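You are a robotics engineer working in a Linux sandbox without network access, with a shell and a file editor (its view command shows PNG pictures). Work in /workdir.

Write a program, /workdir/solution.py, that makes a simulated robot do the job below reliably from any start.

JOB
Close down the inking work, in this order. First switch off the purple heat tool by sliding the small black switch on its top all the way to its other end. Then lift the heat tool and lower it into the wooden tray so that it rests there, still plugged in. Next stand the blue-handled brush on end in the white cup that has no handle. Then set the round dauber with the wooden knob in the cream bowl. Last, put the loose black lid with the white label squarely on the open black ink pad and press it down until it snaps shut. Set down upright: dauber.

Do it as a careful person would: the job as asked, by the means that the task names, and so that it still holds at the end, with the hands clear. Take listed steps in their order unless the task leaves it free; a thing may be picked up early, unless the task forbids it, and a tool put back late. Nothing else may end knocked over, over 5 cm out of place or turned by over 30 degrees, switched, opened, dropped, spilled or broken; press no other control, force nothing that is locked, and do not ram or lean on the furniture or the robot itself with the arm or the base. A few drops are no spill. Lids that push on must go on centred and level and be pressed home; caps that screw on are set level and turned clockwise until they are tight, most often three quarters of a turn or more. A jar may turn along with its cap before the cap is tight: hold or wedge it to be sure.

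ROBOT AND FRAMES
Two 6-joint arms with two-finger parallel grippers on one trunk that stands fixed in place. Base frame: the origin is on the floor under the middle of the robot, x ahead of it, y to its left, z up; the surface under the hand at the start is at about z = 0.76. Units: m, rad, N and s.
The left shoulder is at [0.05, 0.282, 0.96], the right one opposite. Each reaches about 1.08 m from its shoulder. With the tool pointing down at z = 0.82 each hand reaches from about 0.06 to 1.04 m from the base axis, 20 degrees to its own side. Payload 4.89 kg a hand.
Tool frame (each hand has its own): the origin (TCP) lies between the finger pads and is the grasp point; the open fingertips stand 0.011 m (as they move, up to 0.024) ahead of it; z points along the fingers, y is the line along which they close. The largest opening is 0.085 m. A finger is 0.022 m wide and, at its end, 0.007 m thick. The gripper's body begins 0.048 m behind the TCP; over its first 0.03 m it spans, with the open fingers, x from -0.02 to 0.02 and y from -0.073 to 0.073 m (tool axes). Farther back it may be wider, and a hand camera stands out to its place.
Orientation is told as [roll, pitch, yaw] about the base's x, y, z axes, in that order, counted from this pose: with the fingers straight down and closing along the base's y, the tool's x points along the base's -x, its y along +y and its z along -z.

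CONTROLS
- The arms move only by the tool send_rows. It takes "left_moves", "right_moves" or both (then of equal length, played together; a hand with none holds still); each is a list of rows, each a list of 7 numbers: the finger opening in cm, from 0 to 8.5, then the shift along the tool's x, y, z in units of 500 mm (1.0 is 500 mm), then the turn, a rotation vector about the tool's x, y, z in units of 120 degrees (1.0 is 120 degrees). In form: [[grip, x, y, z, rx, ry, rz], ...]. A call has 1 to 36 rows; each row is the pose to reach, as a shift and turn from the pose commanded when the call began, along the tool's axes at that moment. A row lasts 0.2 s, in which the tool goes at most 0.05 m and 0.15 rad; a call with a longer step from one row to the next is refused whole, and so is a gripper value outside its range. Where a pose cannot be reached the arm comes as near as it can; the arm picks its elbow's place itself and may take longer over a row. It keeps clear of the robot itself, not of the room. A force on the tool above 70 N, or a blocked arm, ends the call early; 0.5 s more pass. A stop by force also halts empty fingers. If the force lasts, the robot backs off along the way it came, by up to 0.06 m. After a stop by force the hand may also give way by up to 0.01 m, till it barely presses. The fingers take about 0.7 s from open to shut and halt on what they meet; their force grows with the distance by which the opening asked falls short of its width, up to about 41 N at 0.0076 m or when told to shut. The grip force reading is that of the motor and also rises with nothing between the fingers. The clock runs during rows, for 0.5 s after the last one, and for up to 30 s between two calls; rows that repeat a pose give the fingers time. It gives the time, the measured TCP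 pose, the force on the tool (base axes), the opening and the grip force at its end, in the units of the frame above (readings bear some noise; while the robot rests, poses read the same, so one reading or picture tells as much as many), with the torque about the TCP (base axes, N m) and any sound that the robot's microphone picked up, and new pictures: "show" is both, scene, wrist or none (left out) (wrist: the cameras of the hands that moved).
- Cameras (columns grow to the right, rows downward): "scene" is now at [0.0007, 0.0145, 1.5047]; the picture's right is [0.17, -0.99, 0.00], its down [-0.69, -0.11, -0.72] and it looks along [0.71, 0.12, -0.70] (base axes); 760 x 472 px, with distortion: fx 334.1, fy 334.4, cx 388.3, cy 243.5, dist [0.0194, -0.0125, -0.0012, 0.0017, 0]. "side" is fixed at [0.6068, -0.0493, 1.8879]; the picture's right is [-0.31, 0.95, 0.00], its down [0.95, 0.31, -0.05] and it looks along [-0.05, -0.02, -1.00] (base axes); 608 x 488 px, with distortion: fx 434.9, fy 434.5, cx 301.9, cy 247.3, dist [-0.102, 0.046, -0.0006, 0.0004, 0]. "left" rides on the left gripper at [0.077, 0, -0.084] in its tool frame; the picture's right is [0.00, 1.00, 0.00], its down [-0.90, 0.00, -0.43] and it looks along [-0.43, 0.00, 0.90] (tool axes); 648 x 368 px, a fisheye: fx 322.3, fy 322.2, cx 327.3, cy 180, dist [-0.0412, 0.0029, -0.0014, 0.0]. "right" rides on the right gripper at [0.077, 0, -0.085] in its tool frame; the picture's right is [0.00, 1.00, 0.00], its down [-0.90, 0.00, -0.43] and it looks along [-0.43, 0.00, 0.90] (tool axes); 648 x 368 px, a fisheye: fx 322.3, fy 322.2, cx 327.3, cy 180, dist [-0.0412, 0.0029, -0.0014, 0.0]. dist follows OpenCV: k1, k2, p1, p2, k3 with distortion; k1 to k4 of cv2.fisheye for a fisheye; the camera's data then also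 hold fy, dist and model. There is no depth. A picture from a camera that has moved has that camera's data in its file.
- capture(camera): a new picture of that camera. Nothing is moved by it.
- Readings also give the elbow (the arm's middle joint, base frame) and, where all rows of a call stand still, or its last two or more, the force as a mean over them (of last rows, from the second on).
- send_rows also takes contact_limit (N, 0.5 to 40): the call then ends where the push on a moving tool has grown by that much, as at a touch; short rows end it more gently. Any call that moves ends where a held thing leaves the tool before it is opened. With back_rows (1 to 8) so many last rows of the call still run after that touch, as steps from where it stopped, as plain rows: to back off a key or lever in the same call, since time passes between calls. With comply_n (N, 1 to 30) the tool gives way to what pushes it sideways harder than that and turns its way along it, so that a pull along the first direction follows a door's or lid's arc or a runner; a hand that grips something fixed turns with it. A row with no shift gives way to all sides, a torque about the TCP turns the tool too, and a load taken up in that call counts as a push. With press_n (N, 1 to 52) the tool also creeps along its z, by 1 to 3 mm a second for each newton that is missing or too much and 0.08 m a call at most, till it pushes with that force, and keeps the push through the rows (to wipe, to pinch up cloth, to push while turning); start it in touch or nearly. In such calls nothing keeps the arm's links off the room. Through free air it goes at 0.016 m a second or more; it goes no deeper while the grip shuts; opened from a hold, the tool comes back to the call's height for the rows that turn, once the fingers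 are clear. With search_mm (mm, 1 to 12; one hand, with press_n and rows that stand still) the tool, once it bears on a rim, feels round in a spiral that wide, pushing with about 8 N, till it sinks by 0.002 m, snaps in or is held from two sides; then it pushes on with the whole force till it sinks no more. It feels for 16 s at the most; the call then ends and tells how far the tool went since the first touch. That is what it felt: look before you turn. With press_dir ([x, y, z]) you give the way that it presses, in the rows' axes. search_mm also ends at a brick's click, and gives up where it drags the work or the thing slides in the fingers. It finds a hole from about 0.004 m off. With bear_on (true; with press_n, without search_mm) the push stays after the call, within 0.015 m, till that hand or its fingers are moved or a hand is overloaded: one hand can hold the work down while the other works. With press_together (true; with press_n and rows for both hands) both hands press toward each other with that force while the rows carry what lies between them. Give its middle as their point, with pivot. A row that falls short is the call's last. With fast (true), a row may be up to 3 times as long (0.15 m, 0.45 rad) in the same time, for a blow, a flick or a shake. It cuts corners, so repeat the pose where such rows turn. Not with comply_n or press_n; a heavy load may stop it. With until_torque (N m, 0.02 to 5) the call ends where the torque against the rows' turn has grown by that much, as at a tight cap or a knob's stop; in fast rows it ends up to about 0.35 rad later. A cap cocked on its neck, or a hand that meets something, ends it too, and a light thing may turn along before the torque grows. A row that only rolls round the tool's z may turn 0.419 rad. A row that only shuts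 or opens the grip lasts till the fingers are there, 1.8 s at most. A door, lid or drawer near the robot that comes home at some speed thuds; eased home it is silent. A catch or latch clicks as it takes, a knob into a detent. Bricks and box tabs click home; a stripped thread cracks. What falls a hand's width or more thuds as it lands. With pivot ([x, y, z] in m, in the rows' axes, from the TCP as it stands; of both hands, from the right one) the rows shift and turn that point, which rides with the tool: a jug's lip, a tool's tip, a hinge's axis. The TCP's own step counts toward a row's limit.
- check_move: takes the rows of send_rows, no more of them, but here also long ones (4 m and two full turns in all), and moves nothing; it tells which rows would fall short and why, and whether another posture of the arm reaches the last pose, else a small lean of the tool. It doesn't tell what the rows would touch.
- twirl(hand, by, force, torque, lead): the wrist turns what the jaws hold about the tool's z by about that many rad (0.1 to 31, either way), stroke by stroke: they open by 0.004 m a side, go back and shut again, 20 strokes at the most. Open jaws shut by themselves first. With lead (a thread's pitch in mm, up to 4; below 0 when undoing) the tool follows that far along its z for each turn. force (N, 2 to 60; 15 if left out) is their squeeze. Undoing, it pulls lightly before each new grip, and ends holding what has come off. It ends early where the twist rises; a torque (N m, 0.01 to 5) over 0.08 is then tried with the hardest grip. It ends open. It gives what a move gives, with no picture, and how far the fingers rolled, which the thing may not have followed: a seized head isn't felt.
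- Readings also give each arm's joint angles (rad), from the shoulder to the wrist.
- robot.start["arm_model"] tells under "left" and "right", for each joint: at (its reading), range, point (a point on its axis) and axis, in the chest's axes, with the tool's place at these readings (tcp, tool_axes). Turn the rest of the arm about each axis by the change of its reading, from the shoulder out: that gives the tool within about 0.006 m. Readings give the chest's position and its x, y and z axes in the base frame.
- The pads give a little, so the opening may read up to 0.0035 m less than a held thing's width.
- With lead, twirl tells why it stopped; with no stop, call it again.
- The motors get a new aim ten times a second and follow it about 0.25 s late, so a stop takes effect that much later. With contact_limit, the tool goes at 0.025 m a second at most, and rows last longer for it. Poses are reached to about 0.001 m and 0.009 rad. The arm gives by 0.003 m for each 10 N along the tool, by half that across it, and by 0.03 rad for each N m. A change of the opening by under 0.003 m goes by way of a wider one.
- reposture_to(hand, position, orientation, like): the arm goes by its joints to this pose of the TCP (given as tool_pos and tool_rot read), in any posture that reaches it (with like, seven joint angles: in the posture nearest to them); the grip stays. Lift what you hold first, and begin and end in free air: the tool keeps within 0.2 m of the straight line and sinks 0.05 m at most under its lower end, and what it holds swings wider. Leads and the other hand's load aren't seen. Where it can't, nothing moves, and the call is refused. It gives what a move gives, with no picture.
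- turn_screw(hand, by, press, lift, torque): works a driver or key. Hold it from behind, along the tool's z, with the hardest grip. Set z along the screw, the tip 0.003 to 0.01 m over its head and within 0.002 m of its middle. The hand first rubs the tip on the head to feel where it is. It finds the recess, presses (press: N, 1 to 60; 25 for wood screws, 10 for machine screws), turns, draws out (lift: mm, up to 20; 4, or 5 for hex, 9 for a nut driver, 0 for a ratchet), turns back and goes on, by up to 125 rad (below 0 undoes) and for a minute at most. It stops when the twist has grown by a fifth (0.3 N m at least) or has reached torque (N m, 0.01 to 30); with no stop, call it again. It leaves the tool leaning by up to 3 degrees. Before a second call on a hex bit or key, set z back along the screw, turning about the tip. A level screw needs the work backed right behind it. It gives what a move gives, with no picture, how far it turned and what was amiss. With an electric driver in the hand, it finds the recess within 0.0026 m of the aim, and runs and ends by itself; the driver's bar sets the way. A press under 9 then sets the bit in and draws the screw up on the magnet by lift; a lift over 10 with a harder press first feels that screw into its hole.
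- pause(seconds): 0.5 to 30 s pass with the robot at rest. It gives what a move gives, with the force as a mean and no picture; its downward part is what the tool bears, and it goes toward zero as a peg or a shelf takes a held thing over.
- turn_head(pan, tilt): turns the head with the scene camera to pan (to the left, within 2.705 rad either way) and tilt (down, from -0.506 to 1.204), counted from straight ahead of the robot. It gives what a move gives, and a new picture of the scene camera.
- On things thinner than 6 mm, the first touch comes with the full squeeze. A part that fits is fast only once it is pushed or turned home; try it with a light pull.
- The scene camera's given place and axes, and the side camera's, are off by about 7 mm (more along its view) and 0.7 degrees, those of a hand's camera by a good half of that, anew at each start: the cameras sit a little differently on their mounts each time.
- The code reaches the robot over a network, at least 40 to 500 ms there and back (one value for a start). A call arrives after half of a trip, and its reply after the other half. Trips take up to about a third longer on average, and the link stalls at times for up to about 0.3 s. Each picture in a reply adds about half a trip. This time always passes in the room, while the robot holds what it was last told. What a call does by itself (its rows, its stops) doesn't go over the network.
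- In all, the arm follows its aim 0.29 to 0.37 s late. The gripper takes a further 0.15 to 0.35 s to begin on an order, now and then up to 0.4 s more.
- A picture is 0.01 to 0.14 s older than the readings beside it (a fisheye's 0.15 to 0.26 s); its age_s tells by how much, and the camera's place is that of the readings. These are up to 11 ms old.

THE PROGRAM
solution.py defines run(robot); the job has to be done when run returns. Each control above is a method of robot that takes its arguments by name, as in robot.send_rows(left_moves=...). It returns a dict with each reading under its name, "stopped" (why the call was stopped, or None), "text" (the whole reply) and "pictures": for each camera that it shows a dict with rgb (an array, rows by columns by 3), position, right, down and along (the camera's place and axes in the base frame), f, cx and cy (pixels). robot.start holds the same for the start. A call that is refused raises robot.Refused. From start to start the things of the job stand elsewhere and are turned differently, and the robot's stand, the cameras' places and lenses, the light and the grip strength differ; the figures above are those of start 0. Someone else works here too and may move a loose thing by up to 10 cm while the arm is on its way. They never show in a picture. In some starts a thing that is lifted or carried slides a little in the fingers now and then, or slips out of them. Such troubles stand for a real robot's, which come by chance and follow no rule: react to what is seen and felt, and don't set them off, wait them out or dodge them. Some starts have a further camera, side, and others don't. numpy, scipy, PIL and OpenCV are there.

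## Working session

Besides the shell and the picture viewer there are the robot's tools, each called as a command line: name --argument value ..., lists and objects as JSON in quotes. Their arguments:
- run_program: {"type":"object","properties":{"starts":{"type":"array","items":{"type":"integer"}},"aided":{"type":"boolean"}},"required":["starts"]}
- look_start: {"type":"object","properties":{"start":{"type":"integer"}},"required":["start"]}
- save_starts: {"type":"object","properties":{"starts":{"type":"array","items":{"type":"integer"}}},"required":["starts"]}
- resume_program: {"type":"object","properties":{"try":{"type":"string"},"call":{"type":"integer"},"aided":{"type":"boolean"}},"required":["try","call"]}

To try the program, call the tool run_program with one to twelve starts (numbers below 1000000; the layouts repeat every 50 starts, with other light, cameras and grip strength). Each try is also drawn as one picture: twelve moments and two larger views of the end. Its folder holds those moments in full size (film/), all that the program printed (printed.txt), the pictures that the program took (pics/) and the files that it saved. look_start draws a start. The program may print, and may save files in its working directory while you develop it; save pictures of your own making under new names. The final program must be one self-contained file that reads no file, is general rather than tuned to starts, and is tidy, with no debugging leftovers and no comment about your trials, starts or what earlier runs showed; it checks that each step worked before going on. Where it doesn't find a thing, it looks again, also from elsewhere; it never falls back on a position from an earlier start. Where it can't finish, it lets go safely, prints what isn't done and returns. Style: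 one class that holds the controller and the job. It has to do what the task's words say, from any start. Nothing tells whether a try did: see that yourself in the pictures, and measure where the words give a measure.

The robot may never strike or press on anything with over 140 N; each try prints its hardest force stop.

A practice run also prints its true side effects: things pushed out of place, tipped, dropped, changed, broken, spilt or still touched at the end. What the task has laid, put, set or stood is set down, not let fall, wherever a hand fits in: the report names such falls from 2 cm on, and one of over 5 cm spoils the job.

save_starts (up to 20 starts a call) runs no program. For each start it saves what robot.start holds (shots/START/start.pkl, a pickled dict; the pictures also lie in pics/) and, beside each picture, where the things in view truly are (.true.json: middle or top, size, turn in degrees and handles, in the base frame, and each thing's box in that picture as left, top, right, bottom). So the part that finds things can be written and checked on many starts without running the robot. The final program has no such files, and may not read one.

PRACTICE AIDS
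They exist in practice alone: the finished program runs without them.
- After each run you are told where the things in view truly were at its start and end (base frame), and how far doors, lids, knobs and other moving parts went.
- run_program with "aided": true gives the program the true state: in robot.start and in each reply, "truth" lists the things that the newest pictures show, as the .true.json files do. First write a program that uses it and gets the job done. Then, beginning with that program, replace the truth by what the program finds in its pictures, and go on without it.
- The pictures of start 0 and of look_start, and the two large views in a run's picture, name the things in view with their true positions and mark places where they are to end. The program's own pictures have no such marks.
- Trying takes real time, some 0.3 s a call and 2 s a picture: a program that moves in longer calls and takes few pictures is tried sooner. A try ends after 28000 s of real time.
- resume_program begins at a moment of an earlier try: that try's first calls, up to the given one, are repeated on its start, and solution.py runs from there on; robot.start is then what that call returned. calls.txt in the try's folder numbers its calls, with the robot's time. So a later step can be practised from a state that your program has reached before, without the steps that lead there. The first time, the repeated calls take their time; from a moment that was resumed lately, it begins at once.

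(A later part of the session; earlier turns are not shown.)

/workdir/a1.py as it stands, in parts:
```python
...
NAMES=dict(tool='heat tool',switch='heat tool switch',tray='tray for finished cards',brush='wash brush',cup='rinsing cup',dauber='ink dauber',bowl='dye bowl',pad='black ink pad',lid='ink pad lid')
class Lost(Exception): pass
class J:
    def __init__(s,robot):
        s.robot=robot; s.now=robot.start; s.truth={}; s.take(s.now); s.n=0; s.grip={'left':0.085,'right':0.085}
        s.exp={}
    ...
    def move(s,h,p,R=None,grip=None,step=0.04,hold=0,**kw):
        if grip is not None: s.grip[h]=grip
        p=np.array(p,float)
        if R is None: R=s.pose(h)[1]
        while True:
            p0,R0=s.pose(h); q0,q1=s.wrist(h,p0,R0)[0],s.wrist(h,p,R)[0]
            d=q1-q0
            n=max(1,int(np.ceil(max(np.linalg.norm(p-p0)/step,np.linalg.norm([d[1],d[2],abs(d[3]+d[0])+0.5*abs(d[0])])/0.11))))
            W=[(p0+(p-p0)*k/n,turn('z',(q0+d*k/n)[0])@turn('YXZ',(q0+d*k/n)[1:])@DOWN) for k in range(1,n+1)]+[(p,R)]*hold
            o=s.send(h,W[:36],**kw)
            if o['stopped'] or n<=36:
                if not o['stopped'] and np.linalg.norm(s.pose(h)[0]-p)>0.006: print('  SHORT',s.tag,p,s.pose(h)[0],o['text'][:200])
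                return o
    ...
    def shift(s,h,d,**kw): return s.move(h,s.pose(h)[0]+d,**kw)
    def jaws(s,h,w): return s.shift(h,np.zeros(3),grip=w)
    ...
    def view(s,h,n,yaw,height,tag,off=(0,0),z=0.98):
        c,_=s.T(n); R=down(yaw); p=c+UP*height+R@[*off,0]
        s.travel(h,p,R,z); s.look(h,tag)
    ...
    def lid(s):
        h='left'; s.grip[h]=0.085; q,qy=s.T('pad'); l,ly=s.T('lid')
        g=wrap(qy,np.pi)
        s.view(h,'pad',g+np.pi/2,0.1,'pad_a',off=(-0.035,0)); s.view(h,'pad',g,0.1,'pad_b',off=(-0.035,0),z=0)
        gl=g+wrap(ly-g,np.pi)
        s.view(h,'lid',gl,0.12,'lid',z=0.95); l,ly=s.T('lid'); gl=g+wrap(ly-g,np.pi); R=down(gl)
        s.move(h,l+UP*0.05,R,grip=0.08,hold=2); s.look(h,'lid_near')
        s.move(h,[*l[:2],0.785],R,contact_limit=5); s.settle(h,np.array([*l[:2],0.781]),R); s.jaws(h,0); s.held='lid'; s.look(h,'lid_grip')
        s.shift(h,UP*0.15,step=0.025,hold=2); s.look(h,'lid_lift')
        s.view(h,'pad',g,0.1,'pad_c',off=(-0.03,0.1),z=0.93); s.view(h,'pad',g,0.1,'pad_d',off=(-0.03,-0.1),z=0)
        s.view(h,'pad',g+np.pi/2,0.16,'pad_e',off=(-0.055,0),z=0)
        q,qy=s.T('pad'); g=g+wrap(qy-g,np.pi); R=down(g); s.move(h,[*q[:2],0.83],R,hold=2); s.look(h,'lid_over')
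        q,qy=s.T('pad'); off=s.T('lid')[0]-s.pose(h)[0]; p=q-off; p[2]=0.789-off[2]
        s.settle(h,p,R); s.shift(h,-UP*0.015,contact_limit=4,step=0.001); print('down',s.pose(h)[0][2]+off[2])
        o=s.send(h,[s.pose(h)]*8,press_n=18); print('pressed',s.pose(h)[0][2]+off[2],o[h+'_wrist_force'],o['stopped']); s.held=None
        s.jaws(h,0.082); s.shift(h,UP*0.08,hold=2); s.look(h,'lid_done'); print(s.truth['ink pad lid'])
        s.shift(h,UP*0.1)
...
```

View /workdir/v/a.png

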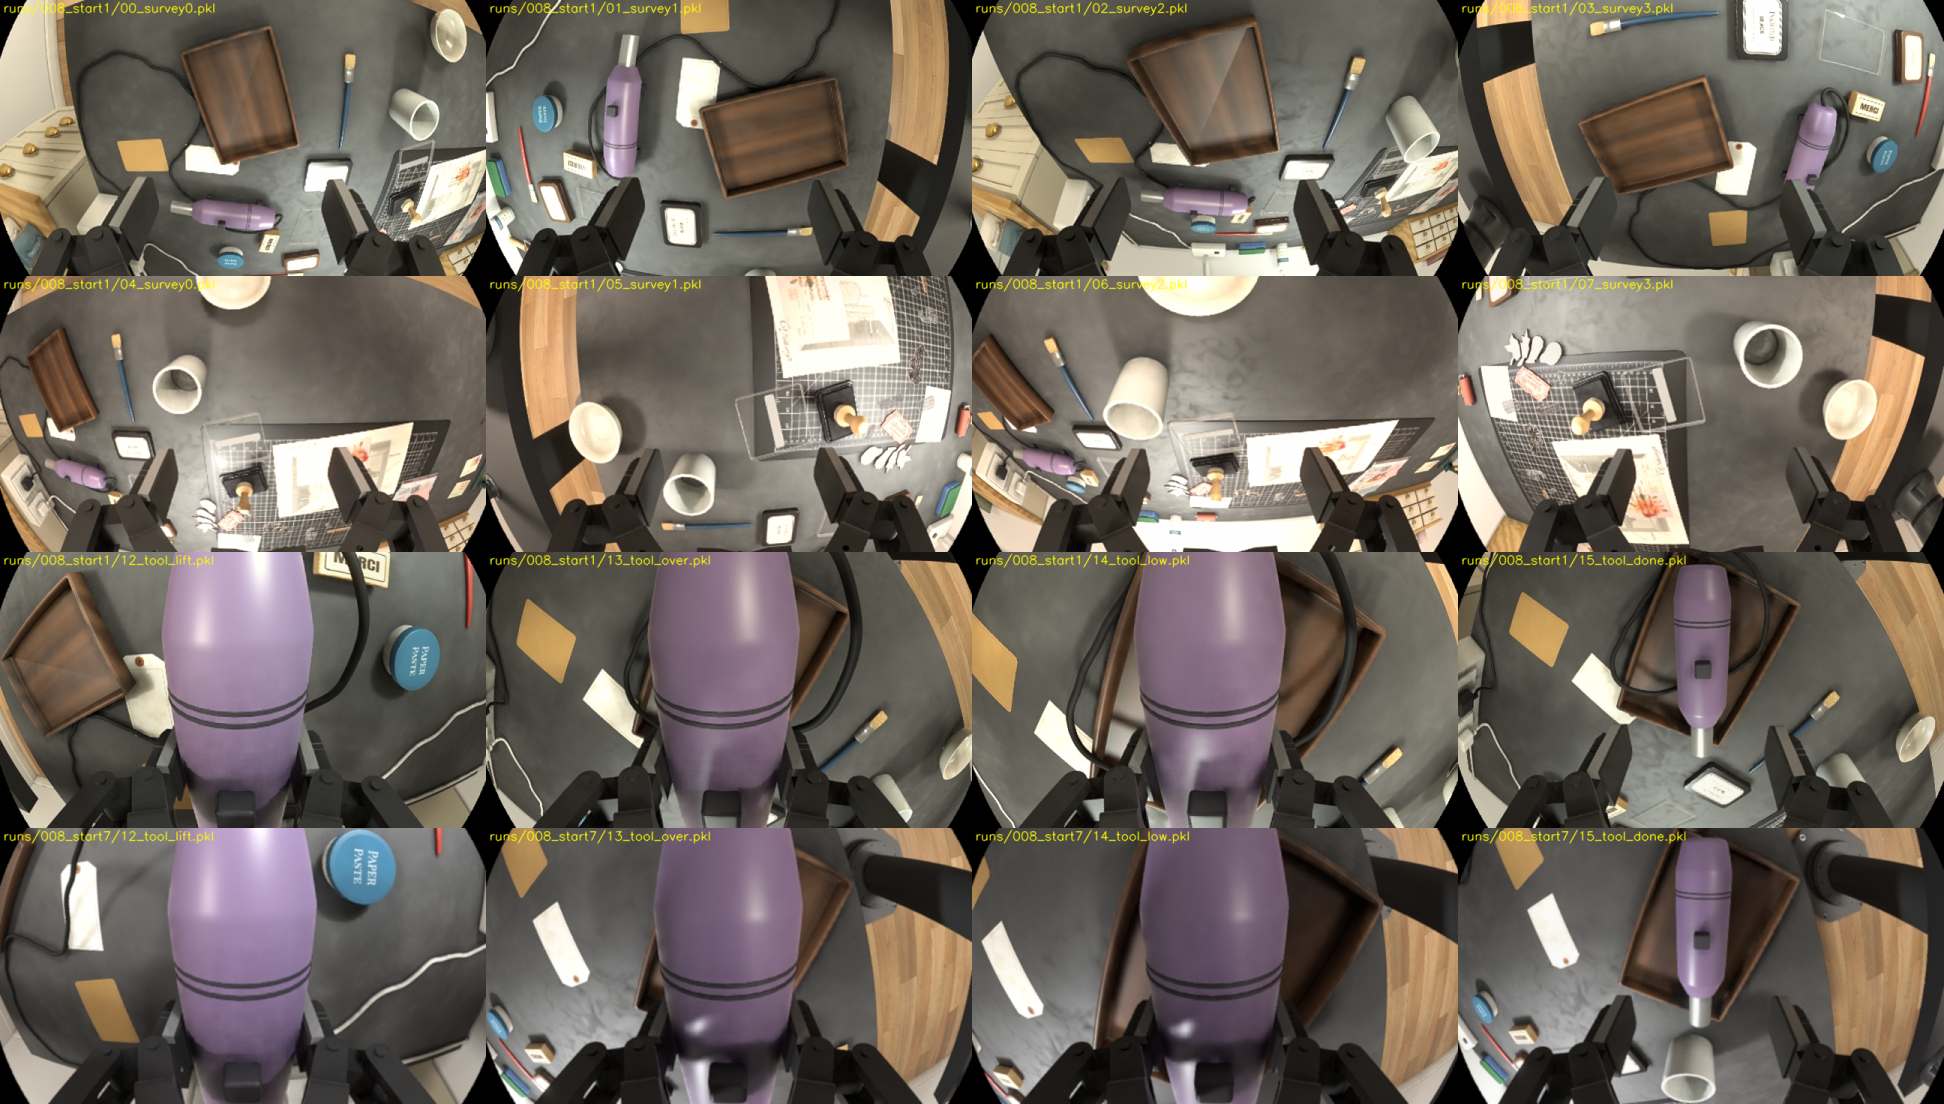

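View /workdir/runs/008_start1/film.png

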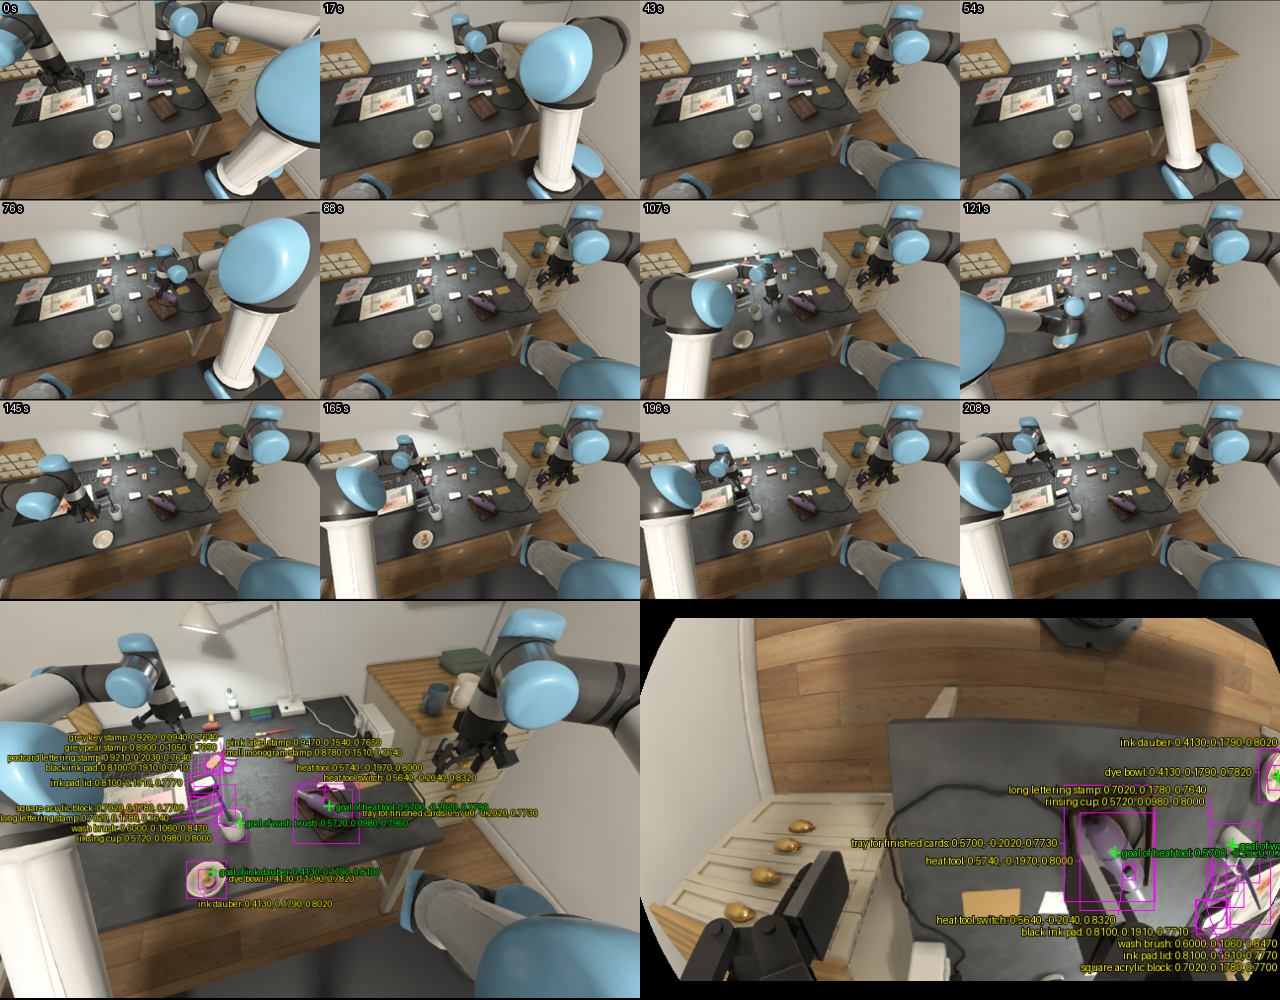

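```bash
cd /workdir; python3 - <<'E'
s=open('a1.py').read()
s=s.replace("class Lost(Exception): pass","class Lost(Exception): pass\nLOG=open('log.txt','w')\n_p=print\ndef print(*a): _p(*a,file=LOG,flush=True)")
s=s.replace("s.view(h,'pad',g,0.1,'pad_c',off=(-0.03,0.1),z=0.93); s.view(h,'pad',g,0.1,'pad_d',off=(-0.03,-0.1),z=0)","s.view(h,'pad',g,0.12,'pad_d',off=(-0.01,-0.11),z=0.93); s.view(h,'pad',g,0.07,'pad_c',off=(-0.01,-0.1),z=0)")
s=s.replace("s.view(h,'pad',g+np.pi/2,0.16,'pad_e',off=(-0.055,0),z=0)","s.view(h,'pad',g+np.pi/2,0.14,'pad_e',off=(-0.05,0),z=0)")
s=s.replace("s.jaws(h,0.082); s.shift","s.shift(h,UP*0.008); s.jaws(h,0.082); s.shift")
s=s.replace(",o['text'][:200])",")")
open('a1.py','w').write(s)
E
cp a1.py solution.py
```

```text
(no output)
```

run_program --starts '[2,3,4,5,6,8,9,10,11,12]' --aided true

```text
start 2: the program ran to its end; ended at 268 s after 137 calls; force stops 0; side effects: none; picture: runs/009_start2/film.png
truly, at the start (base frame, m): heat tool switch middle [0.805, -0.321, 0.82], slid to 0.012 (shut 0.0, open 0.012); heat tool middle [0.804, -0.322, 0.788], turned 11.0 degrees; tray for finished cards middle [0.545, -0.072, 0.772], turned -61.0 degrees; wash brush middle [0.649, 0.126, 0.765], turned 172.0 degrees; rinsing cup middle [0.411, 0.199, 0.8], turned -81.0 degrees; ink dauber middle [0.81, 0.241, 0.814], turned -90.0 degrees; dye bowl middle [0.603, 0.537, 0.782], turned -87.0 degrees; black ink pad middle [0.81, 0.241, 0.771], turned -74.0 degrees; kraft backing card middle [0.685, -0.35, 0.76], turned -86.0 degrees; white tag middle [0.69, -0.21, 0.76], turned -96.0 degrees; heat tool cord middle [0.695, -0.389, 0.768]; heat tool plug middle [0.845, -0.423, 0.835], turned 180.0 degrees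; ink pad lid middle [0.72, 0.01, 0.766], turned -90.0 degrees; square acrylic block middle [0.702, 0.228, 0.77], turned -77.0 degrees; task lamp plug middle [0.955, -0.423, 0.835], turned 180.0 degrees; long lettering stamp middle [0.702, 0.228, 0.764], turned 103.0 degrees
truly, at the end (base frame, m): heat tool switch middle [0.547, -0.08, 0.828], slid to 0.0 (shut 0.0, open 0.012); heat tool middle [0.545, -0.067, 0.796], turned -83.0 degrees; tray for finished cards middle [0.545, -0.071, 0.772], turned -61.0 degrees; wash brush middle [0.553, 0.121, 0.765], turned 169.0 degrees; rinsing cup middle [0.411, 0.199, 0.8], turned -81.0 degrees; ink dauber middle [0.605, 0.536, 0.802], turned -90.0 degrees; dye bowl middle [0.603, 0.537, 0.782], turned -87.0 degrees; black ink pad middle [0.81, 0.241, 0.771], turned -73.0 degrees; ink pad lid middle [0.81, 0.241, 0.777], turned -74.0 degrees; small monogram stamp middle [0.878, 0.201, 0.764], turned -106.0 degrees; square acrylic block middle [0.702, 0.228, 0.77], turned -77.0 degrees; long lettering stamp middle [0.702, 0.228, 0.764], turned 103.0 degrees; postcard lettering stamp middle [0.921, 0.253, 0.764], turned -165.0 degrees; grey pear stamp middle [0.89, 0.155, 0.765], turned -90.0 degrees; pink label stamp middle [0.947, 0.204, 0.765], turned 147.0 degrees; grey key stamp middle [0.926, 0.144, 0.764], turned -90.0 degrees
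truly, parts that move: heat tool switch slides from 0 (shut) to 12 (open) mm: 12 at the start, -0 to 12 on the way, 0 at the end

start 3: the program ran to its end; ended at 225 s after 138 calls; force stops 0; side effects: none; picture: runs/009_start3/film.png
truly, at the start (base frame, m): heat tool switch middle [0.89, -0.286, 0.82], slid to 0.012 (shut 0.0, open 0.012); heat tool middle [0.89, -0.285, 0.788], turned -64.0 degrees; tray for finished cards middle [0.621, -0.082, 0.772], turned -112.0 degrees; wash brush middle [0.489, 0.015, 0.765], turned 94.0 degrees; rinsing cup middle [0.797, 0.063, 0.8], turned -97.0 degrees; ink dauber middle [0.86, 0.191, 0.814], turned -90.0 degrees; dye bowl middle [0.63, 0.465, 0.782], turned -172.0 degrees; black ink pad middle [0.86, 0.191, 0.771], turned -74.0 degrees; square acrylic block middle [0.752, 0.178, 0.77], turned -77.0 degrees; long lettering stamp middle [0.752, 0.178, 0.764], turned 103.0 degrees
truly, at the end (base frame, m): heat tool switch middle [0.615, -0.091, 0.828], slid to 0.0 (shut 0.0, open 0.012); heat tool middle [0.618, -0.079, 0.796], turned -88.0 degrees; tray for finished cards middle [0.621, -0.081, 0.772], turned -112.0 degrees; wash brush middle [0.821, 0.055, 0.839], turned -16.0 degrees; rinsing cup middle [0.797, 0.063, 0.8], turned -97.0 degrees; ink dauber middle [0.63, 0.464, 0.802], turned -90.0 degrees; dye bowl middle [0.63, 0.465, 0.782], turned -172.0 degrees; black ink pad middle [0.859, 0.189, 0.771], turned -73.0 degrees; ink pad lid middle [0.859, 0.189, 0.777], turned -73.0 degrees; small monogram stamp middle [0.928, 0.151, 0.764], turned -106.0 degrees; square acrylic block middle [0.752, 0.178, 0.77], turned -77.0 degrees; long lettering stamp middle [0.752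, 0.178, 0.764], turned 103.0 degrees; postcard lettering stamp middle [0.971, 0.203, 0.764], turned -165.0 degrees; grey pear stamp middle [0.94, 0.105, 0.765], turned -90.0 degrees; pink label stamp middle [0.997, 0.154, 0.765], turned 147.0 degrees; grey key stamp middle [0.976, 0.094, 0.764], turned -90.0 degrees
truly, parts that move: heat tool switch slides from 0 (shut) to 12 (open) mm: 12 at the start, -0 to 12 on the way, 0 at the end

start 4: the program ran to its end; ended at 238 s after 137 calls; force stops 0; side effects: none; picture: runs/009_start4/film.png
truly, at the start (base frame, m): heat tool switch middle [0.844, -0.248, 0.82], slid to 0.012 (shut 0.0, open 0.012); heat tool middle [0.844, -0.248, 0.788], turned -53.0 degrees; tray for finished cards middle [0.641, -0.104, 0.772], turned 83.0 degrees; wash brush middle [0.504, 0.117, 0.765], turned -25.0 degrees; rinsing cup middle [0.488, -0.02, 0.8], turned 157.0 degrees; ink dauber middle [0.86, 0.241, 0.814], turned -90.0 degrees; dye bowl middle [0.561, 0.453, 0.782], turned -161.0 degrees; black ink pad middle [0.86, 0.241, 0.771], turned -74.0 degrees; square acrylic block middle [0.752, 0.228, 0.77], turned -77.0 degrees; long lettering stamp middle [0.752, 0.228, 0.764], turned 103.0 degrees; white tag middle [0.74, -0.21, 0.76], turned -96.0 degrees; heat tool cord middle [0.684, -0.395, 0.765]; kraft backing card middle [0.735, -0.35, 0.76], turned -86.0 degrees; pink ledger card middle [0.816, 0.433, 0.763], turned -82.0 degrees; scrap paper sheet middle [0.856, 0.472, 0.763]; ink pad lid middle [0.77, 0.01, 0.766], turned -90.0 degrees
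truly, at the end (base frame, m): heat tool switch middle [0.644, -0.11, 0.83], slid to 0.0 (shut 0.0, open 0.012); heat tool middle [0.64, -0.098, 0.798], turned -73.0 degrees; tray for finished cards middle [0.641, -0.103, 0.772], turned 83.0 degrees; wash brush middle [0.513, -0.034, 0.848], turned -29.0 degrees; rinsing cup middle [0.488, -0.02, 0.8], turned 157.0 degrees; ink dauber middle [0.558, 0.453, 0.802], turned -98.0 degrees; dye bowl middle [0.561, 0.453, 0.782], turned -161.0 degrees; black ink pad middle [0.86, 0.242, 0.771], turned -74.0 degrees; ink pad lid middle [0.86, 0.242, 0.777], turned -74.0 degrees; small monogram stamp middle [0.928, 0.201, 0.764], turned -106.0 degrees; square acrylic block middle [0.752, 0.228, 0.77], turned -77.0 degrees; long lettering stamp middle [0.752, 0.228, 0.764], turned 103.0 degrees; postcard lettering stamp middle [0.971, 0.253, 0.764], turned -165.0 degrees; grey pear stamp middle [0.94, 0.155, 0.765], turned -90.0 degrees; pink label stamp middle [0.997, 0.204, 0.765], turned 147.0 degrees; grey key stamp middle [0.976, 0.144, 0.764], turned -90.0 degrees
truly, parts that move: heat tool switch slides from 0 (shut) to 12 (open) mm: 12 at the start, -0 to 12 on the way, 0 at the end

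start 5: the program ran to its end; ended at 212 s after 134 calls; force stops 0; side effects: none; picture: runs/009_start5/film.png
truly, at the start (base frame, m): heat tool switch middle [0.762, -0.228, 0.82], slid to 0.012 (shut 0.0, open 0.012); heat tool middle [0.761, -0.228, 0.788], turned 42.0 degrees; tray for finished cards middle [0.503, -0.098, 0.772], turned -135.0 degrees; wash brush middle [0.35, 0.308, 0.765], turned -90.0 degrees; rinsing cup middle [0.517, 0.23, 0.8], turned -174.0 degrees; ink dauber middle [0.759, 0.241, 0.814], turned -90.0 degrees; dye bowl middle [0.432, 0.417, 0.782], turned -83.0 degrees; black ink pad middle [0.759, 0.241, 0.771], turned -74.0 degrees; square acrylic block middle [0.652, 0.229, 0.77], turned -77.0 degrees; long lettering stamp middle [0.652, 0.229, 0.764], turned 103.0 degrees; white tag middle [0.64, -0.21, 0.76], turned -96.0 degrees; pink ledger card middle [0.715, 0.433, 0.763], turned -82.0 degrees; ink pad lid middle [0.67, 0.01, 0.766], turned -90.0 degrees; heat tool cord middle [0.665, -0.336, 0.765]
truly, at the end (base frame, m): heat tool switch middle [0.507, -0.108, 0.829], slid to 0.0 (shut 0.0, open 0.012); heat tool middle [0.506, -0.094, 0.797], turned -111.0 degrees; tray for finished cards middle [0.503, -0.097, 0.772], turned -135.0 degrees; wash brush middle [0.546, 0.229, 0.849], turned -1.0 degrees; rinsing cup middle [0.517, 0.23, 0.8], turned -174.0 degrees; ink dauber middle [0.431, 0.417, 0.802], turned -91.0 degrees; dye bowl middle [0.432, 0.417, 0.782], turned -82.0 degrees; black ink pad middle [0.759, 0.241, 0.771], turned -74.0 degrees; ink pad lid middle [0.759, 0.241, 0.777], turned -74.0 degrees; small monogram stamp middle [0.828, 0.201, 0.764], turned -106.0 degrees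; square acrylic block middle [0.652, 0.229, 0.77], turned -77.0 degrees; long lettering stamp middle [0.652, 0.229, 0.764], turned 103.0 degrees; postcard lettering stamp middle [0.871, 0.254, 0.764], turned -165.0 degrees; grey pear stamp middle [0.84, 0.155, 0.765], turned -90.0 degrees; pink label stamp middle [0.897, 0.204, 0.765], turned 147.0 degrees; grey key stamp middle [0.876, 0.144, 0.764], turned -90.0 degrees
truly, parts that move: heat tool switch slides from 0 (shut) to 12 (open) mm: 12 at the start, -0 to 12 on the way, 0 at the end

start 6: the program ran to its end; ended at 266 s after 134 calls; force stops 0; side effects: none; picture: runs/009_start6/film.png
truly, at the start (base frame, m): heat tool switch middle [0.8, -0.312, 0.82], slid to 0.012 (shut 0.0, open 0.012); heat tool middle [0.799, -0.312, 0.788], turned 38.0 degrees; tray for finished cards middle [0.516, -0.163, 0.772], turned -172.0 degrees; wash brush middle [0.526, 0.012, 0.765], turned 140.0 degrees; rinsing cup middle [0.581, 0.255, 0.8], turned -119.0 degrees; ink dauber middle [0.81, 0.191, 0.814], turned -90.0 degrees; dye bowl middle [0.448, 0.398, 0.782], turned -21.0 degrees; black ink pad middle [0.81, 0.191, 0.771], turned -74.0 degrees; heat tool cord middle [0.708, -0.404, 0.765]; heat tool plug middle [0.845, -0.473, 0.835], turned 180.0 degrees; kraft backing card middle [0.685, -0.4, 0.76], turned -86.0 degrees; square acrylic block middle [0.702, 0.178, 0.77], turned -77.0 degrees; long lettering stamp middle [0.702, 0.178, 0.764], turned 103.0 degrees; white tag middle [0.69, -0.26, 0.76], turned -96.0 degrees; pink ledger card middle [0.766, 0.383, 0.763], turned -82.0 degrees; task lamp plug middle [0.955, -0.473, 0.835], turned 180.0 degrees
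truly, at the end (base frame, m): heat tool switch middle [0.524, -0.166, 0.828], slid to 0.0 (shut 0.0, open 0.012); heat tool middle [0.512, -0.163, 0.796], turned -14.0 degrees; tray for finished cards middle [0.515, -0.163, 0.772], turned -172.0 degrees; wash brush middle [0.604, 0.256, 0.838], turned -177.0 degrees; rinsing cup middle [0.581, 0.255, 0.8], turned -119.0 degrees; ink dauber middle [0.445, 0.397, 0.802], turned -82.0 degrees; dye bowl middle [0.448, 0.398, 0.782], turned -21.0 degrees; black ink pad middle [0.811, 0.192, 0.771], turned -73.0 degrees; ink pad lid middle [0.811, 0.192, 0.777], turned -74.0 degrees; small monogram stamp middle [0.878, 0.151, 0.764], turned -106.0 degrees; square acrylic block middle [0.702, 0.178, 0.77], turned -77.0 degrees; long lettering stamp middle [0.702, 0.178, 0.764], turned 103.0 degrees; postcard lettering stamp middle [0.921, 0.203, 0.764], turned -165.0 degrees; grey pear stamp middle [0.89, 0.105, 0.765], turned -90.0 degrees; pink label stamp middle [0.947, 0.154, 0.765], turned 147.0 degrees; grey key stamp middle [0.926, 0.094, 0.764], turned -90.0 degrees
truly, parts that move: heat tool switch slides from 0 (shut) to 12 (open) mm: 12 at the start, -0 to 12 on the way, 0 at the end

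start 8: the program ran to its end; ended at 220 s after 138 calls; force stops 0; side effects: none; picture: runs/009_start8/film.png
truly, at the start (base frame, m): heat tool switch middle [0.86, -0.351, 0.82], slid to 0.012 (shut 0.0, open 0.012); heat tool middle [0.861, -0.351, 0.788], turned -167.0 degrees; tray for finished cards middle [0.583, -0.233, 0.772], turned -10.0 degrees; wash brush middle [0.517, 0.046, 0.765], turned -56.0 degrees; rinsing cup middle [0.66, -0.068, 0.8], turned -89.0 degrees; ink dauber middle [0.86, 0.141, 0.814], turned -90.0 degrees; dye bowl middle [0.543, 0.284, 0.782], turned -142.0 degrees; black ink pad middle [0.86, 0.141, 0.771], turned -74.0 degrees; white tag middle [0.74, -0.31, 0.76], turned -96.0 degrees; heat tool cord middle [0.612, -0.485, 0.765]; ink pad lid middle [0.77, -0.09, 0.766], turned -90.0 degrees; kraft backing card middle [0.735, -0.45, 0.76], turned -86.0 degrees; square acrylic block middle [0.752, 0.128, 0.77], turned -77.0 degrees; long lettering stamp middle [0.752, 0.128, 0.764], turned 103.0 degrees
truly, at the end (base frame, m): heat tool switch middle [0.589, -0.237, 0.829], slid to 0.0 (shut 0.0, open 0.012); heat tool middle [0.579, -0.23, 0.796], turned -34.0 degrees; tray for finished cards middle [0.582, -0.233, 0.772], turned -10.0 degrees; wash brush middle [0.65, -0.09, 0.838], turned -116.0 degrees; rinsing cup middle [0.66, -0.068, 0.8], turned -89.0 degrees; ink dauber middle [0.546, 0.284, 0.802], turned -82.0 degrees; dye bowl middle [0.543, 0.284, 0.782], turned -142.0 degrees; black ink pad middle [0.861, 0.141, 0.771], turned -74.0 degrees; ink pad lid middle [0.861, 0.141, 0.777], turned -74.0 degrees; small monogram stamp middle [0.928, 0.101, 0.764], turned -106.0 degrees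; square acrylic block middle [0.752, 0.128, 0.77], turned -77.0 degrees; long lettering stamp middle [0.752, 0.128, 0.764], turned 103.0 degrees; postcard lettering stamp middle [0.971, 0.153, 0.764], turned -165.0 degrees; grey pear stamp middle [0.94, 0.055, 0.765], turned -90.0 degrees; pink label stamp middle [0.997, 0.104, 0.765], turned 147.0 degrees; grey key stamp middle [0.976, 0.044, 0.764], turned -90.0 degrees
truly, parts that move: heat tool switch slides from 0 (shut) to 12 (open) mm: 12 at the start, -0 to 12 on the way, 0 at the end

start 9: the program ran to its end; ended at 222 s after 135 calls; force stops 0; side effects: none; picture: runs/009_start9/film.png
truly, at the start (base frame, m): heat tool switch middle [0.815, -0.288, 0.82], slid to 0.012 (shut 0.0, open 0.012); heat tool middle [0.815, -0.287, 0.788], turned -104.0 degrees; tray for finished cards middle [0.568, -0.228, 0.772], turned 128.0 degrees; wash brush middle [0.556, 0.129, 0.765], turned 172.0 degrees; rinsing cup middle [0.481, 0.03, 0.8], turned 109.0 degrees; ink dauber middle [0.86, 0.141, 0.814], turned -90.0 degrees; dye bowl middle [0.504, 0.335, 0.782], turned 123.0 degrees; black ink pad middle [0.86, 0.141, 0.771], turned -74.0 degrees; white tag middle [0.74, -0.31, 0.76], turned -96.0 degrees; square acrylic block middle [0.752, 0.128, 0.77], turned -77.0 degrees; ink pad lid middle [0.77, -0.09, 0.766], turned -90.0 degrees; long lettering stamp middle [0.752, 0.128, 0.764], turned 103.0 degrees
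truly, at the end (base frame, m): heat tool switch middle [0.568, -0.237, 0.828], slid to 0.0 (shut 0.0, open 0.012); heat tool middle [0.567, -0.224, 0.796], turned -75.0 degrees; tray for finished cards middle [0.568, -0.227, 0.772], turned 128.0 degrees; wash brush middle [0.503, 0.021, 0.838], turned 159.0 degrees; rinsing cup middle [0.481, 0.03, 0.8], turned 109.0 degrees; ink dauber middle [0.5, 0.336, 0.802], turned -90.0 degrees; dye bowl middle [0.504, 0.335, 0.782], turned 123.0 degrees; black ink pad middle [0.861, 0.14, 0.771], turned -73.0 degrees; ink pad lid middle [0.861, 0.14, 0.777], turned -74.0 degrees; small monogram stamp middle [0.928, 0.101, 0.764], turned -106.0 degrees; square acrylic block middle [0.752, 0.128, 0.77], turned -77.0 degrees; long lettering stamp middle [0.752, 0.128, 0.764], turned 103.0 degrees; postcard lettering stamp middle [0.971, 0.153, 0.764], turned -165.0 degrees; grey pear stamp middle [0.94, 0.055, 0.765], turned -90.0 degrees; pink label stamp middle [0.997, 0.104, 0.765], turned 147.0 degrees; grey key stamp middle [0.976, 0.044, 0.764], turned -90.0 degrees
truly, parts that move: heat tool switch slides from 0 (shut) to 12 (open) mm: 12 at the start, -0 to 12 on the way, 0 at the end

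start 10: the program ran to its end; ended at 275 s after 129 calls; force stops 0; side effects: none; picture: runs/009_start10/film.png
truly, at the start (base frame, m): heat tool switch middle [0.873, -0.41, 0.82], slid to 0.012 (shut 0.0, open 0.012); heat tool middle [0.872, -0.411, 0.788], turned 29.0 degrees; tray for finished cards middle [0.63, -0.185, 0.772], turned 86.0 degrees; wash brush middle [0.587, 0.1, 0.765], turned 111.0 degrees; rinsing cup middle [0.463, -0.101, 0.8], turned 63.0 degrees; ink dauber middle [0.859, 0.141, 0.814], turned -90.0 degrees; dye bowl middle [0.528, 0.298, 0.782], turned 85.0 degrees; black ink pad middle [0.859, 0.141, 0.771], turned -74.0 degrees; square acrylic block middle [0.752, 0.129, 0.77], turned -77.0 degrees; long lettering stamp middle [0.752, 0.129, 0.764], turned 103.0 degrees; ink pad lid middle [0.77, -0.09, 0.766], turned -90.0 degrees; pink ledger card middle [0.815, 0.333, 0.763], turned -82.0 degrees
truly, at the end (base frame, m): heat tool switch middle [0.634, -0.192, 0.829], slid to 0.0 (shut 0.0, open 0.012); heat tool middle [0.63, -0.18, 0.797], turned -70.0 degrees; tray for finished cards middle [0.63, -0.184, 0.772], turned 86.0 degrees; wash brush middle [0.584, -0.026, 0.765], turned 56.0 degrees; rinsing cup middle [0.463, -0.101, 0.8], turned 63.0 degrees; ink dauber middle [0.529, 0.296, 0.802], turned -90.0 degrees; dye bowl middle [0.528, 0.298, 0.782], turned 85.0 degrees; black ink pad middle [0.861, 0.14, 0.771], turned -74.0 degrees; ink pad lid middle [0.861, 0.14, 0.777], turned -74.0 degrees; small monogram stamp middle [0.928, 0.101, 0.764], turned -106.0 degrees; square acrylic block middle [0.752, 0.129, 0.77], turned -77.0 degrees; long lettering stamp middle [0.752, 0.129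, 0.764], turned 103.0 degrees; grey pear stamp middle [0.94, 0.055, 0.765], turned -90.0 degrees; postcard lettering stamp middle [0.971, 0.154, 0.764], turned -165.0 degrees; pink label stamp middle [0.997, 0.104, 0.765], turned 147.0 degrees; grey key stamp middle [0.976, 0.044, 0.764], turned -90.0 degrees
truly, parts that move: heat tool switch slides from 0 (shut) to 12 (open) mm: 12 at the start, -0 to 12 on the way, 0 at the end

start 11: the program ran to its end; ended at 247 s after 135 calls; force stops 0; side effects: none; picture: runs/009_start11/film.png
truly, at the start (base frame, m): heat tool switch middle [0.825, -0.349, 0.82], slid to 0.012 (shut 0.0, open 0.012); heat tool middle [0.824, -0.35, 0.788], turned 12.0 degrees; tray for finished cards middle [0.454, -0.179, 0.772], turned 98.0 degrees; wash brush middle [0.414, 0.108, 0.765], turned -114.0 degrees; rinsing cup middle [0.551, 0.03, 0.8], turned -8.0 degrees; ink dauber middle [0.81, 0.191, 0.814], turned -90.0 degrees; dye bowl middle [0.444, 0.36, 0.782], turned -146.0 degrees; black ink pad middle [0.81, 0.191, 0.771], turned -74.0 degrees; white tag middle [0.69, -0.26, 0.76], turned -96.0 degrees; kraft backing card middle [0.685, -0.4, 0.76], turned -86.0 degrees; heat tool cord middle [0.713, -0.432, 0.766]; square acrylic block middle [0.702, 0.178, 0.77], turned -77.0 degrees; heat tool plug middle [0.845, -0.473, 0.835], turned 180.0 degrees; long lettering stamp middle [0.702, 0.178, 0.764], turned 103.0 degrees; ink pad lid middle [0.72, -0.04, 0.766], turned -90.0 degrees
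truly, at the end (base frame, m): heat tool switch middle [0.459, -0.186, 0.829], slid to 0.0 (shut 0.0, open 0.012); heat tool middle [0.452, -0.176, 0.796], turned -58.0 degrees; tray for finished cards middle [0.454, -0.178, 0.772], turned 98.0 degrees; wash brush middle [0.551, 0.001, 0.848], turned -89.0 degrees; rinsing cup middle [0.551, 0.03, 0.8], turned -8.0 degrees; ink dauber middle [0.443, 0.359, 0.802], turned -96.0 degrees; dye bowl middle [0.444, 0.36, 0.782], turned -146.0 degrees; black ink pad middle [0.811, 0.19, 0.771], turned -73.0 degrees; ink pad lid middle [0.811, 0.19, 0.777], turned -74.0 degrees; small monogram stamp middle [0.878, 0.151, 0.764], turned -106.0 degrees; square acrylic block middle [0.702, 0.178, 0.77], turned -77.0 degrees; long lettering stamp middle [0.702, 0.178, 0.764], turned 103.0 degrees; postcard lettering stamp middle [0.921, 0.203, 0.764], turned -165.0 degrees; grey pear stamp middle [0.89, 0.105, 0.765], turned -90.0 degrees; pink label stamp middle [0.947, 0.154, 0.765], turned 147.0 degrees; grey key stamp middle [0.926, 0.094, 0.764], turned -90.0 degrees
truly, parts that move: heat tool switch slides from 0 (shut) to 12 (open) mm: 12 at the start, -0 to 12 on the way, 0 at the end

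start 12: the program ran to its end; ended at 206 s after 137 calls; force stops 0; side effects: none; picture: runs/009_start12/film.png
truly, at the start (base frame, m): heat tool switch middle [0.76, -0.326, 0.82], slid to 0.012 (shut 0.0, open 0.012); heat tool middle [0.76, -0.325, 0.788], turned -102.0 degrees; tray for finished cards middle [0.486, -0.184, 0.772], turned -14.0 degrees; wash brush middle [0.45, 0.189, 0.765], turned 10.0 degrees; rinsing cup middle [0.583, 0.032, 0.8], turned -96.0 degrees; ink dauber middle [0.81, 0.191, 0.814], turned -90.0 degrees; dye bowl middle [0.586, 0.38, 0.782], turned -22.0 degrees; black ink pad middle [0.81, 0.191, 0.771], turned -74.0 degrees; white tag middle [0.69, -0.26, 0.76], turned -96.0 degrees; square acrylic block middle [0.702, 0.178, 0.77], turned -77.0 degrees; heat tool cord middle [0.59, -0.466, 0.765]; long lettering stamp middle [0.702, 0.178, 0.764], turned 103.0 degrees; kraft backing card middle [0.685, -0.4, 0.76], turned -86.0 degrees; ink pad lid middle [0.72, -0.04, 0.766], turned -90.0 degrees; pink ledger card middle [0.766, 0.383, 0.763], turned -82.0 degrees
truly, at the end (base frame, m): heat tool switch middle [0.491, -0.193, 0.828], slid to 0.0 (shut 0.0, open 0.012); heat tool middle [0.483, -0.182, 0.796], turned -37.0 degrees; tray for finished cards middle [0.485, -0.183, 0.772], turned -14.0 degrees; wash brush middle [0.598, 0.057, 0.848], turned 56.0 degrees; rinsing cup middle [0.583, 0.032, 0.8], turned -96.0 degrees; ink dauber middle [0.585, 0.379, 0.802], turned -90.0 degrees; dye bowl middle [0.586, 0.38, 0.782], turned -22.0 degrees; black ink pad middle [0.81, 0.191, 0.771], turned -74.0 degrees; ink pad lid middle [0.81, 0.191, 0.777], turned -73.0 degrees; small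 monogram stamp middle [0.878, 0.151, 0.764], turned -106.0 degrees; square acrylic block middle [0.702, 0.178, 0.77], turned -77.0 degrees; long lettering stamp middle [0.702, 0.178, 0.764], turned 103.0 degrees; postcard lettering stamp middle [0.921, 0.203, 0.764], turned -165.0 degrees; grey pear stamp middle [0.89, 0.105, 0.765], turned -90.0 degrees; pink label stamp middle [0.947, 0.154, 0.765], turned 147.0 degrees; grey key stamp middle [0.926, 0.094, 0.764], turned -90.0 degrees
truly, parts that move: heat tool switch slides from 0 (shut) to 12 (open) mm: 12 at the start, -0 to 12 on the way, 0 at the end
```

```bash
cd /workdir; for d in runs/009*; do echo $d; grep -E "MOVED|STOP|SHORT|LOST|^tool|heat tool'|^pressed" $d/log.txt | grep -v "after brush_in" | sed "s/'size.*'yaw/ yaw/; s/{'name': //" | cut -c1-230; done
```

```text
runs/009_start10
tool [ 29. 290. -99.  29.] 1
  MOVED kraft backing card [0.737, -0.449, 0.76] -85.0 -> [0.608, -0.418, 0.76] -79.0 0 t 96.6 after tool_lift
'heat tool', 'centre': [0.63, -0.18, 0.797],  yaw': -70.0, 'tilt': 1, 'foot_top_z': [0.767, 0.826]}
  STOP brush_lift 149.9 stopped in row 13 (left hand): the held thing left the tool; the commanded pose is now the measured one [0.5557 0.0187 0.9334] 0.0
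LOST brush 'wash brush', 'centre': [0.584, -0.026, 0.765],  yaw': 56.0, 'tilt': 9, 'foot_top_z': [0.757, 0.773]}
pressed 0.7771 [-3.3, 0.3, 17.2] None
  SHORT lid_over [0.8611 0.1392 0.8053] [0.8609 0.1392 0.7975]
runs/009_start11
tool [ 12. 302. -70.  12.] 1
  MOVED kraft backing card [0.688, -0.399, 0.76] -85.0 -> [0.565, -0.383, 0.76] -98.0 0 t 84.8 after tool_lift
'heat tool', 'centre': [0.452, -0.176, 0.796],  yaw': -58.0, 'tilt': 1, 'foot_top_z': [0.767, 0.826]}
pressed 0.7769999999999999 [-3.0, 0.1, 17.0] None
  SHORT lid_over [0.8112 0.1901 0.7997] [0.8108 0.19   0.792 ]
runs/009_start12
tool [-102.  -38.   64. -102.] 2
  MOVED heat tool [0.479, -0.179, 0.798] -38.0 -> [0.483, -0.182, 0.796] -37.0 7 t 79.0 after tool_low
'heat tool', 'centre': [0.483, -0.182, 0.796],  yaw': -37.0, 'tilt': 7, 'foot_top_z': [0.764, 0.828]}
pressed 0.7774999999999999 [-0.9, 0.4, 16.8] None
  SHORT lid_over [0.8104 0.1908 0.7998] [0.8105 0.191  0.792 ]
runs/009_start2
tool [ 11. -85. -96.  11.] 1
  MOVED kraft backing card [0.685, -0.35, 0.76] -86.0 -> [0.692, -0.346, 0.76] -84.0 0 t 83.7 after tool_grip
  MOVED kraft backing card [0.692, -0.346, 0.76] -84.0 -> [0.556, -0.341, 0.76] -110.0 0 t 89.7 after tool_lift
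'heat tool', 'centre': [0.545, -0.067, 0.796],  yaw': -83.0, 'tilt': 0, 'foot_top_z': [0.767, 0.824]}
  MOVED wash brush [0.649, 0.126, 0.765] 172.0 -> [0.553, 0.121, 0.765] 169.0 9 t 127.8 after brush_above
  SHORT pad_b [0.72 0.01 0.95] [0.718  0.0159 0.9499]
pressed 0.7757 [-2.4, 1.9, 17.2] None
  SHORT lid_over [0.8107 0.2419 0.7985] [0.8104 0.2417 0.7908]
runs/009_start3
tool [-64. -88. -24. -64.] 2
'heat tool', 'centre': [0.618, -0.079, 0.796],  yaw': -88.0, 'tilt': 7, 'foot_top_z': [0.764, 0.829]}
pressed 0.7770999999999999 [-0.7, 1.3, 16.5] None
  SHORT lid_over [0.8596 0.1886 0.7993] [0.8591 0.1886 0.7914]
runs/009_start4
tool [-53. 287. -20. -53.] 2
'heat tool', 'centre': [0.64, -0.098, 0.798],  yaw': -73.0, 'tilt': 2, 'foot_top_z': [0.767, 0.829]}
pressed 0.7767 [-0.8, 0.6, 17.7] None
  SHORT lid_over [0.8603 0.2426 0.8   ] [0.8599 0.2429 0.7923]
runs/009_start5
tool [  42. -111. -153.   42.] 1
  MOVED kraft backing card [0.635, -0.35, 0.76] -86.0 -> [0.58, -0.358, 0.76] -73.0 0 t 77.0 after tool_lift
'heat tool', 'centre': [0.506, -0.094, 0.797],  yaw': -111.0, 'tilt': 10, 'foot_top_z': [0.763, 0.831]}
pressed 0.7769999999999999 [-4.6, 1.3, 17.8] None
  SHORT lid_over [0.7592 0.2414 0.7995] [0.7589 0.2412 0.7917]
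runs/009_start6
tool [ 38. -16. -54.  38.] 1
  MOVED kraft backing card [0.687, -0.398, 0.76] -86.0 -> [0.578, -0.39, 0.76] -86.0 0 t 89.7 after tool_lift
'heat tool', 'centre': [0.512, -0.163, 0.796],  yaw': -14.0, 'tilt': 1, 'foot_top_z': [0.767, 0.825]}
  SHORT dauber_done [0.84364416 0.20064731 0.871     ] [0.847  0.2055 0.8698]
pressed 0.777 [-2.4, 0.5, 18.7] None
  SHORT lid_over [0.8101 0.1918 0.8028] [0.8107 0.1916 0.7947]
runs/009_start8
tool [-167.  -34.  133. -167.] 2
'heat tool', 'centre': [0.579, -0.23, 0.796],  yaw': -34.0, 'tilt': 1, 'foot_top_z': [0.767, 0.826]}
pressed 0.7768 [-4.1, 1.0, 17.8] None
  SHORT lid_over [0.8611 0.1406 0.8024] [0.8611 0.1405 0.7946]
runs/009_start9
tool [-104.  284.   28. -104.] 2
'heat tool', 'centre': [0.567, -0.224, 0.796],  yaw': -75.0, 'tilt': 3, 'foot_top_z': [0.766, 0.826]}
pressed 0.7769999999999999 [-4.5, 0.4, 18.2] None
  SHORT lid_over [0.8611 0.1402 0.7996] [0.861  0.1402 0.7918]
```

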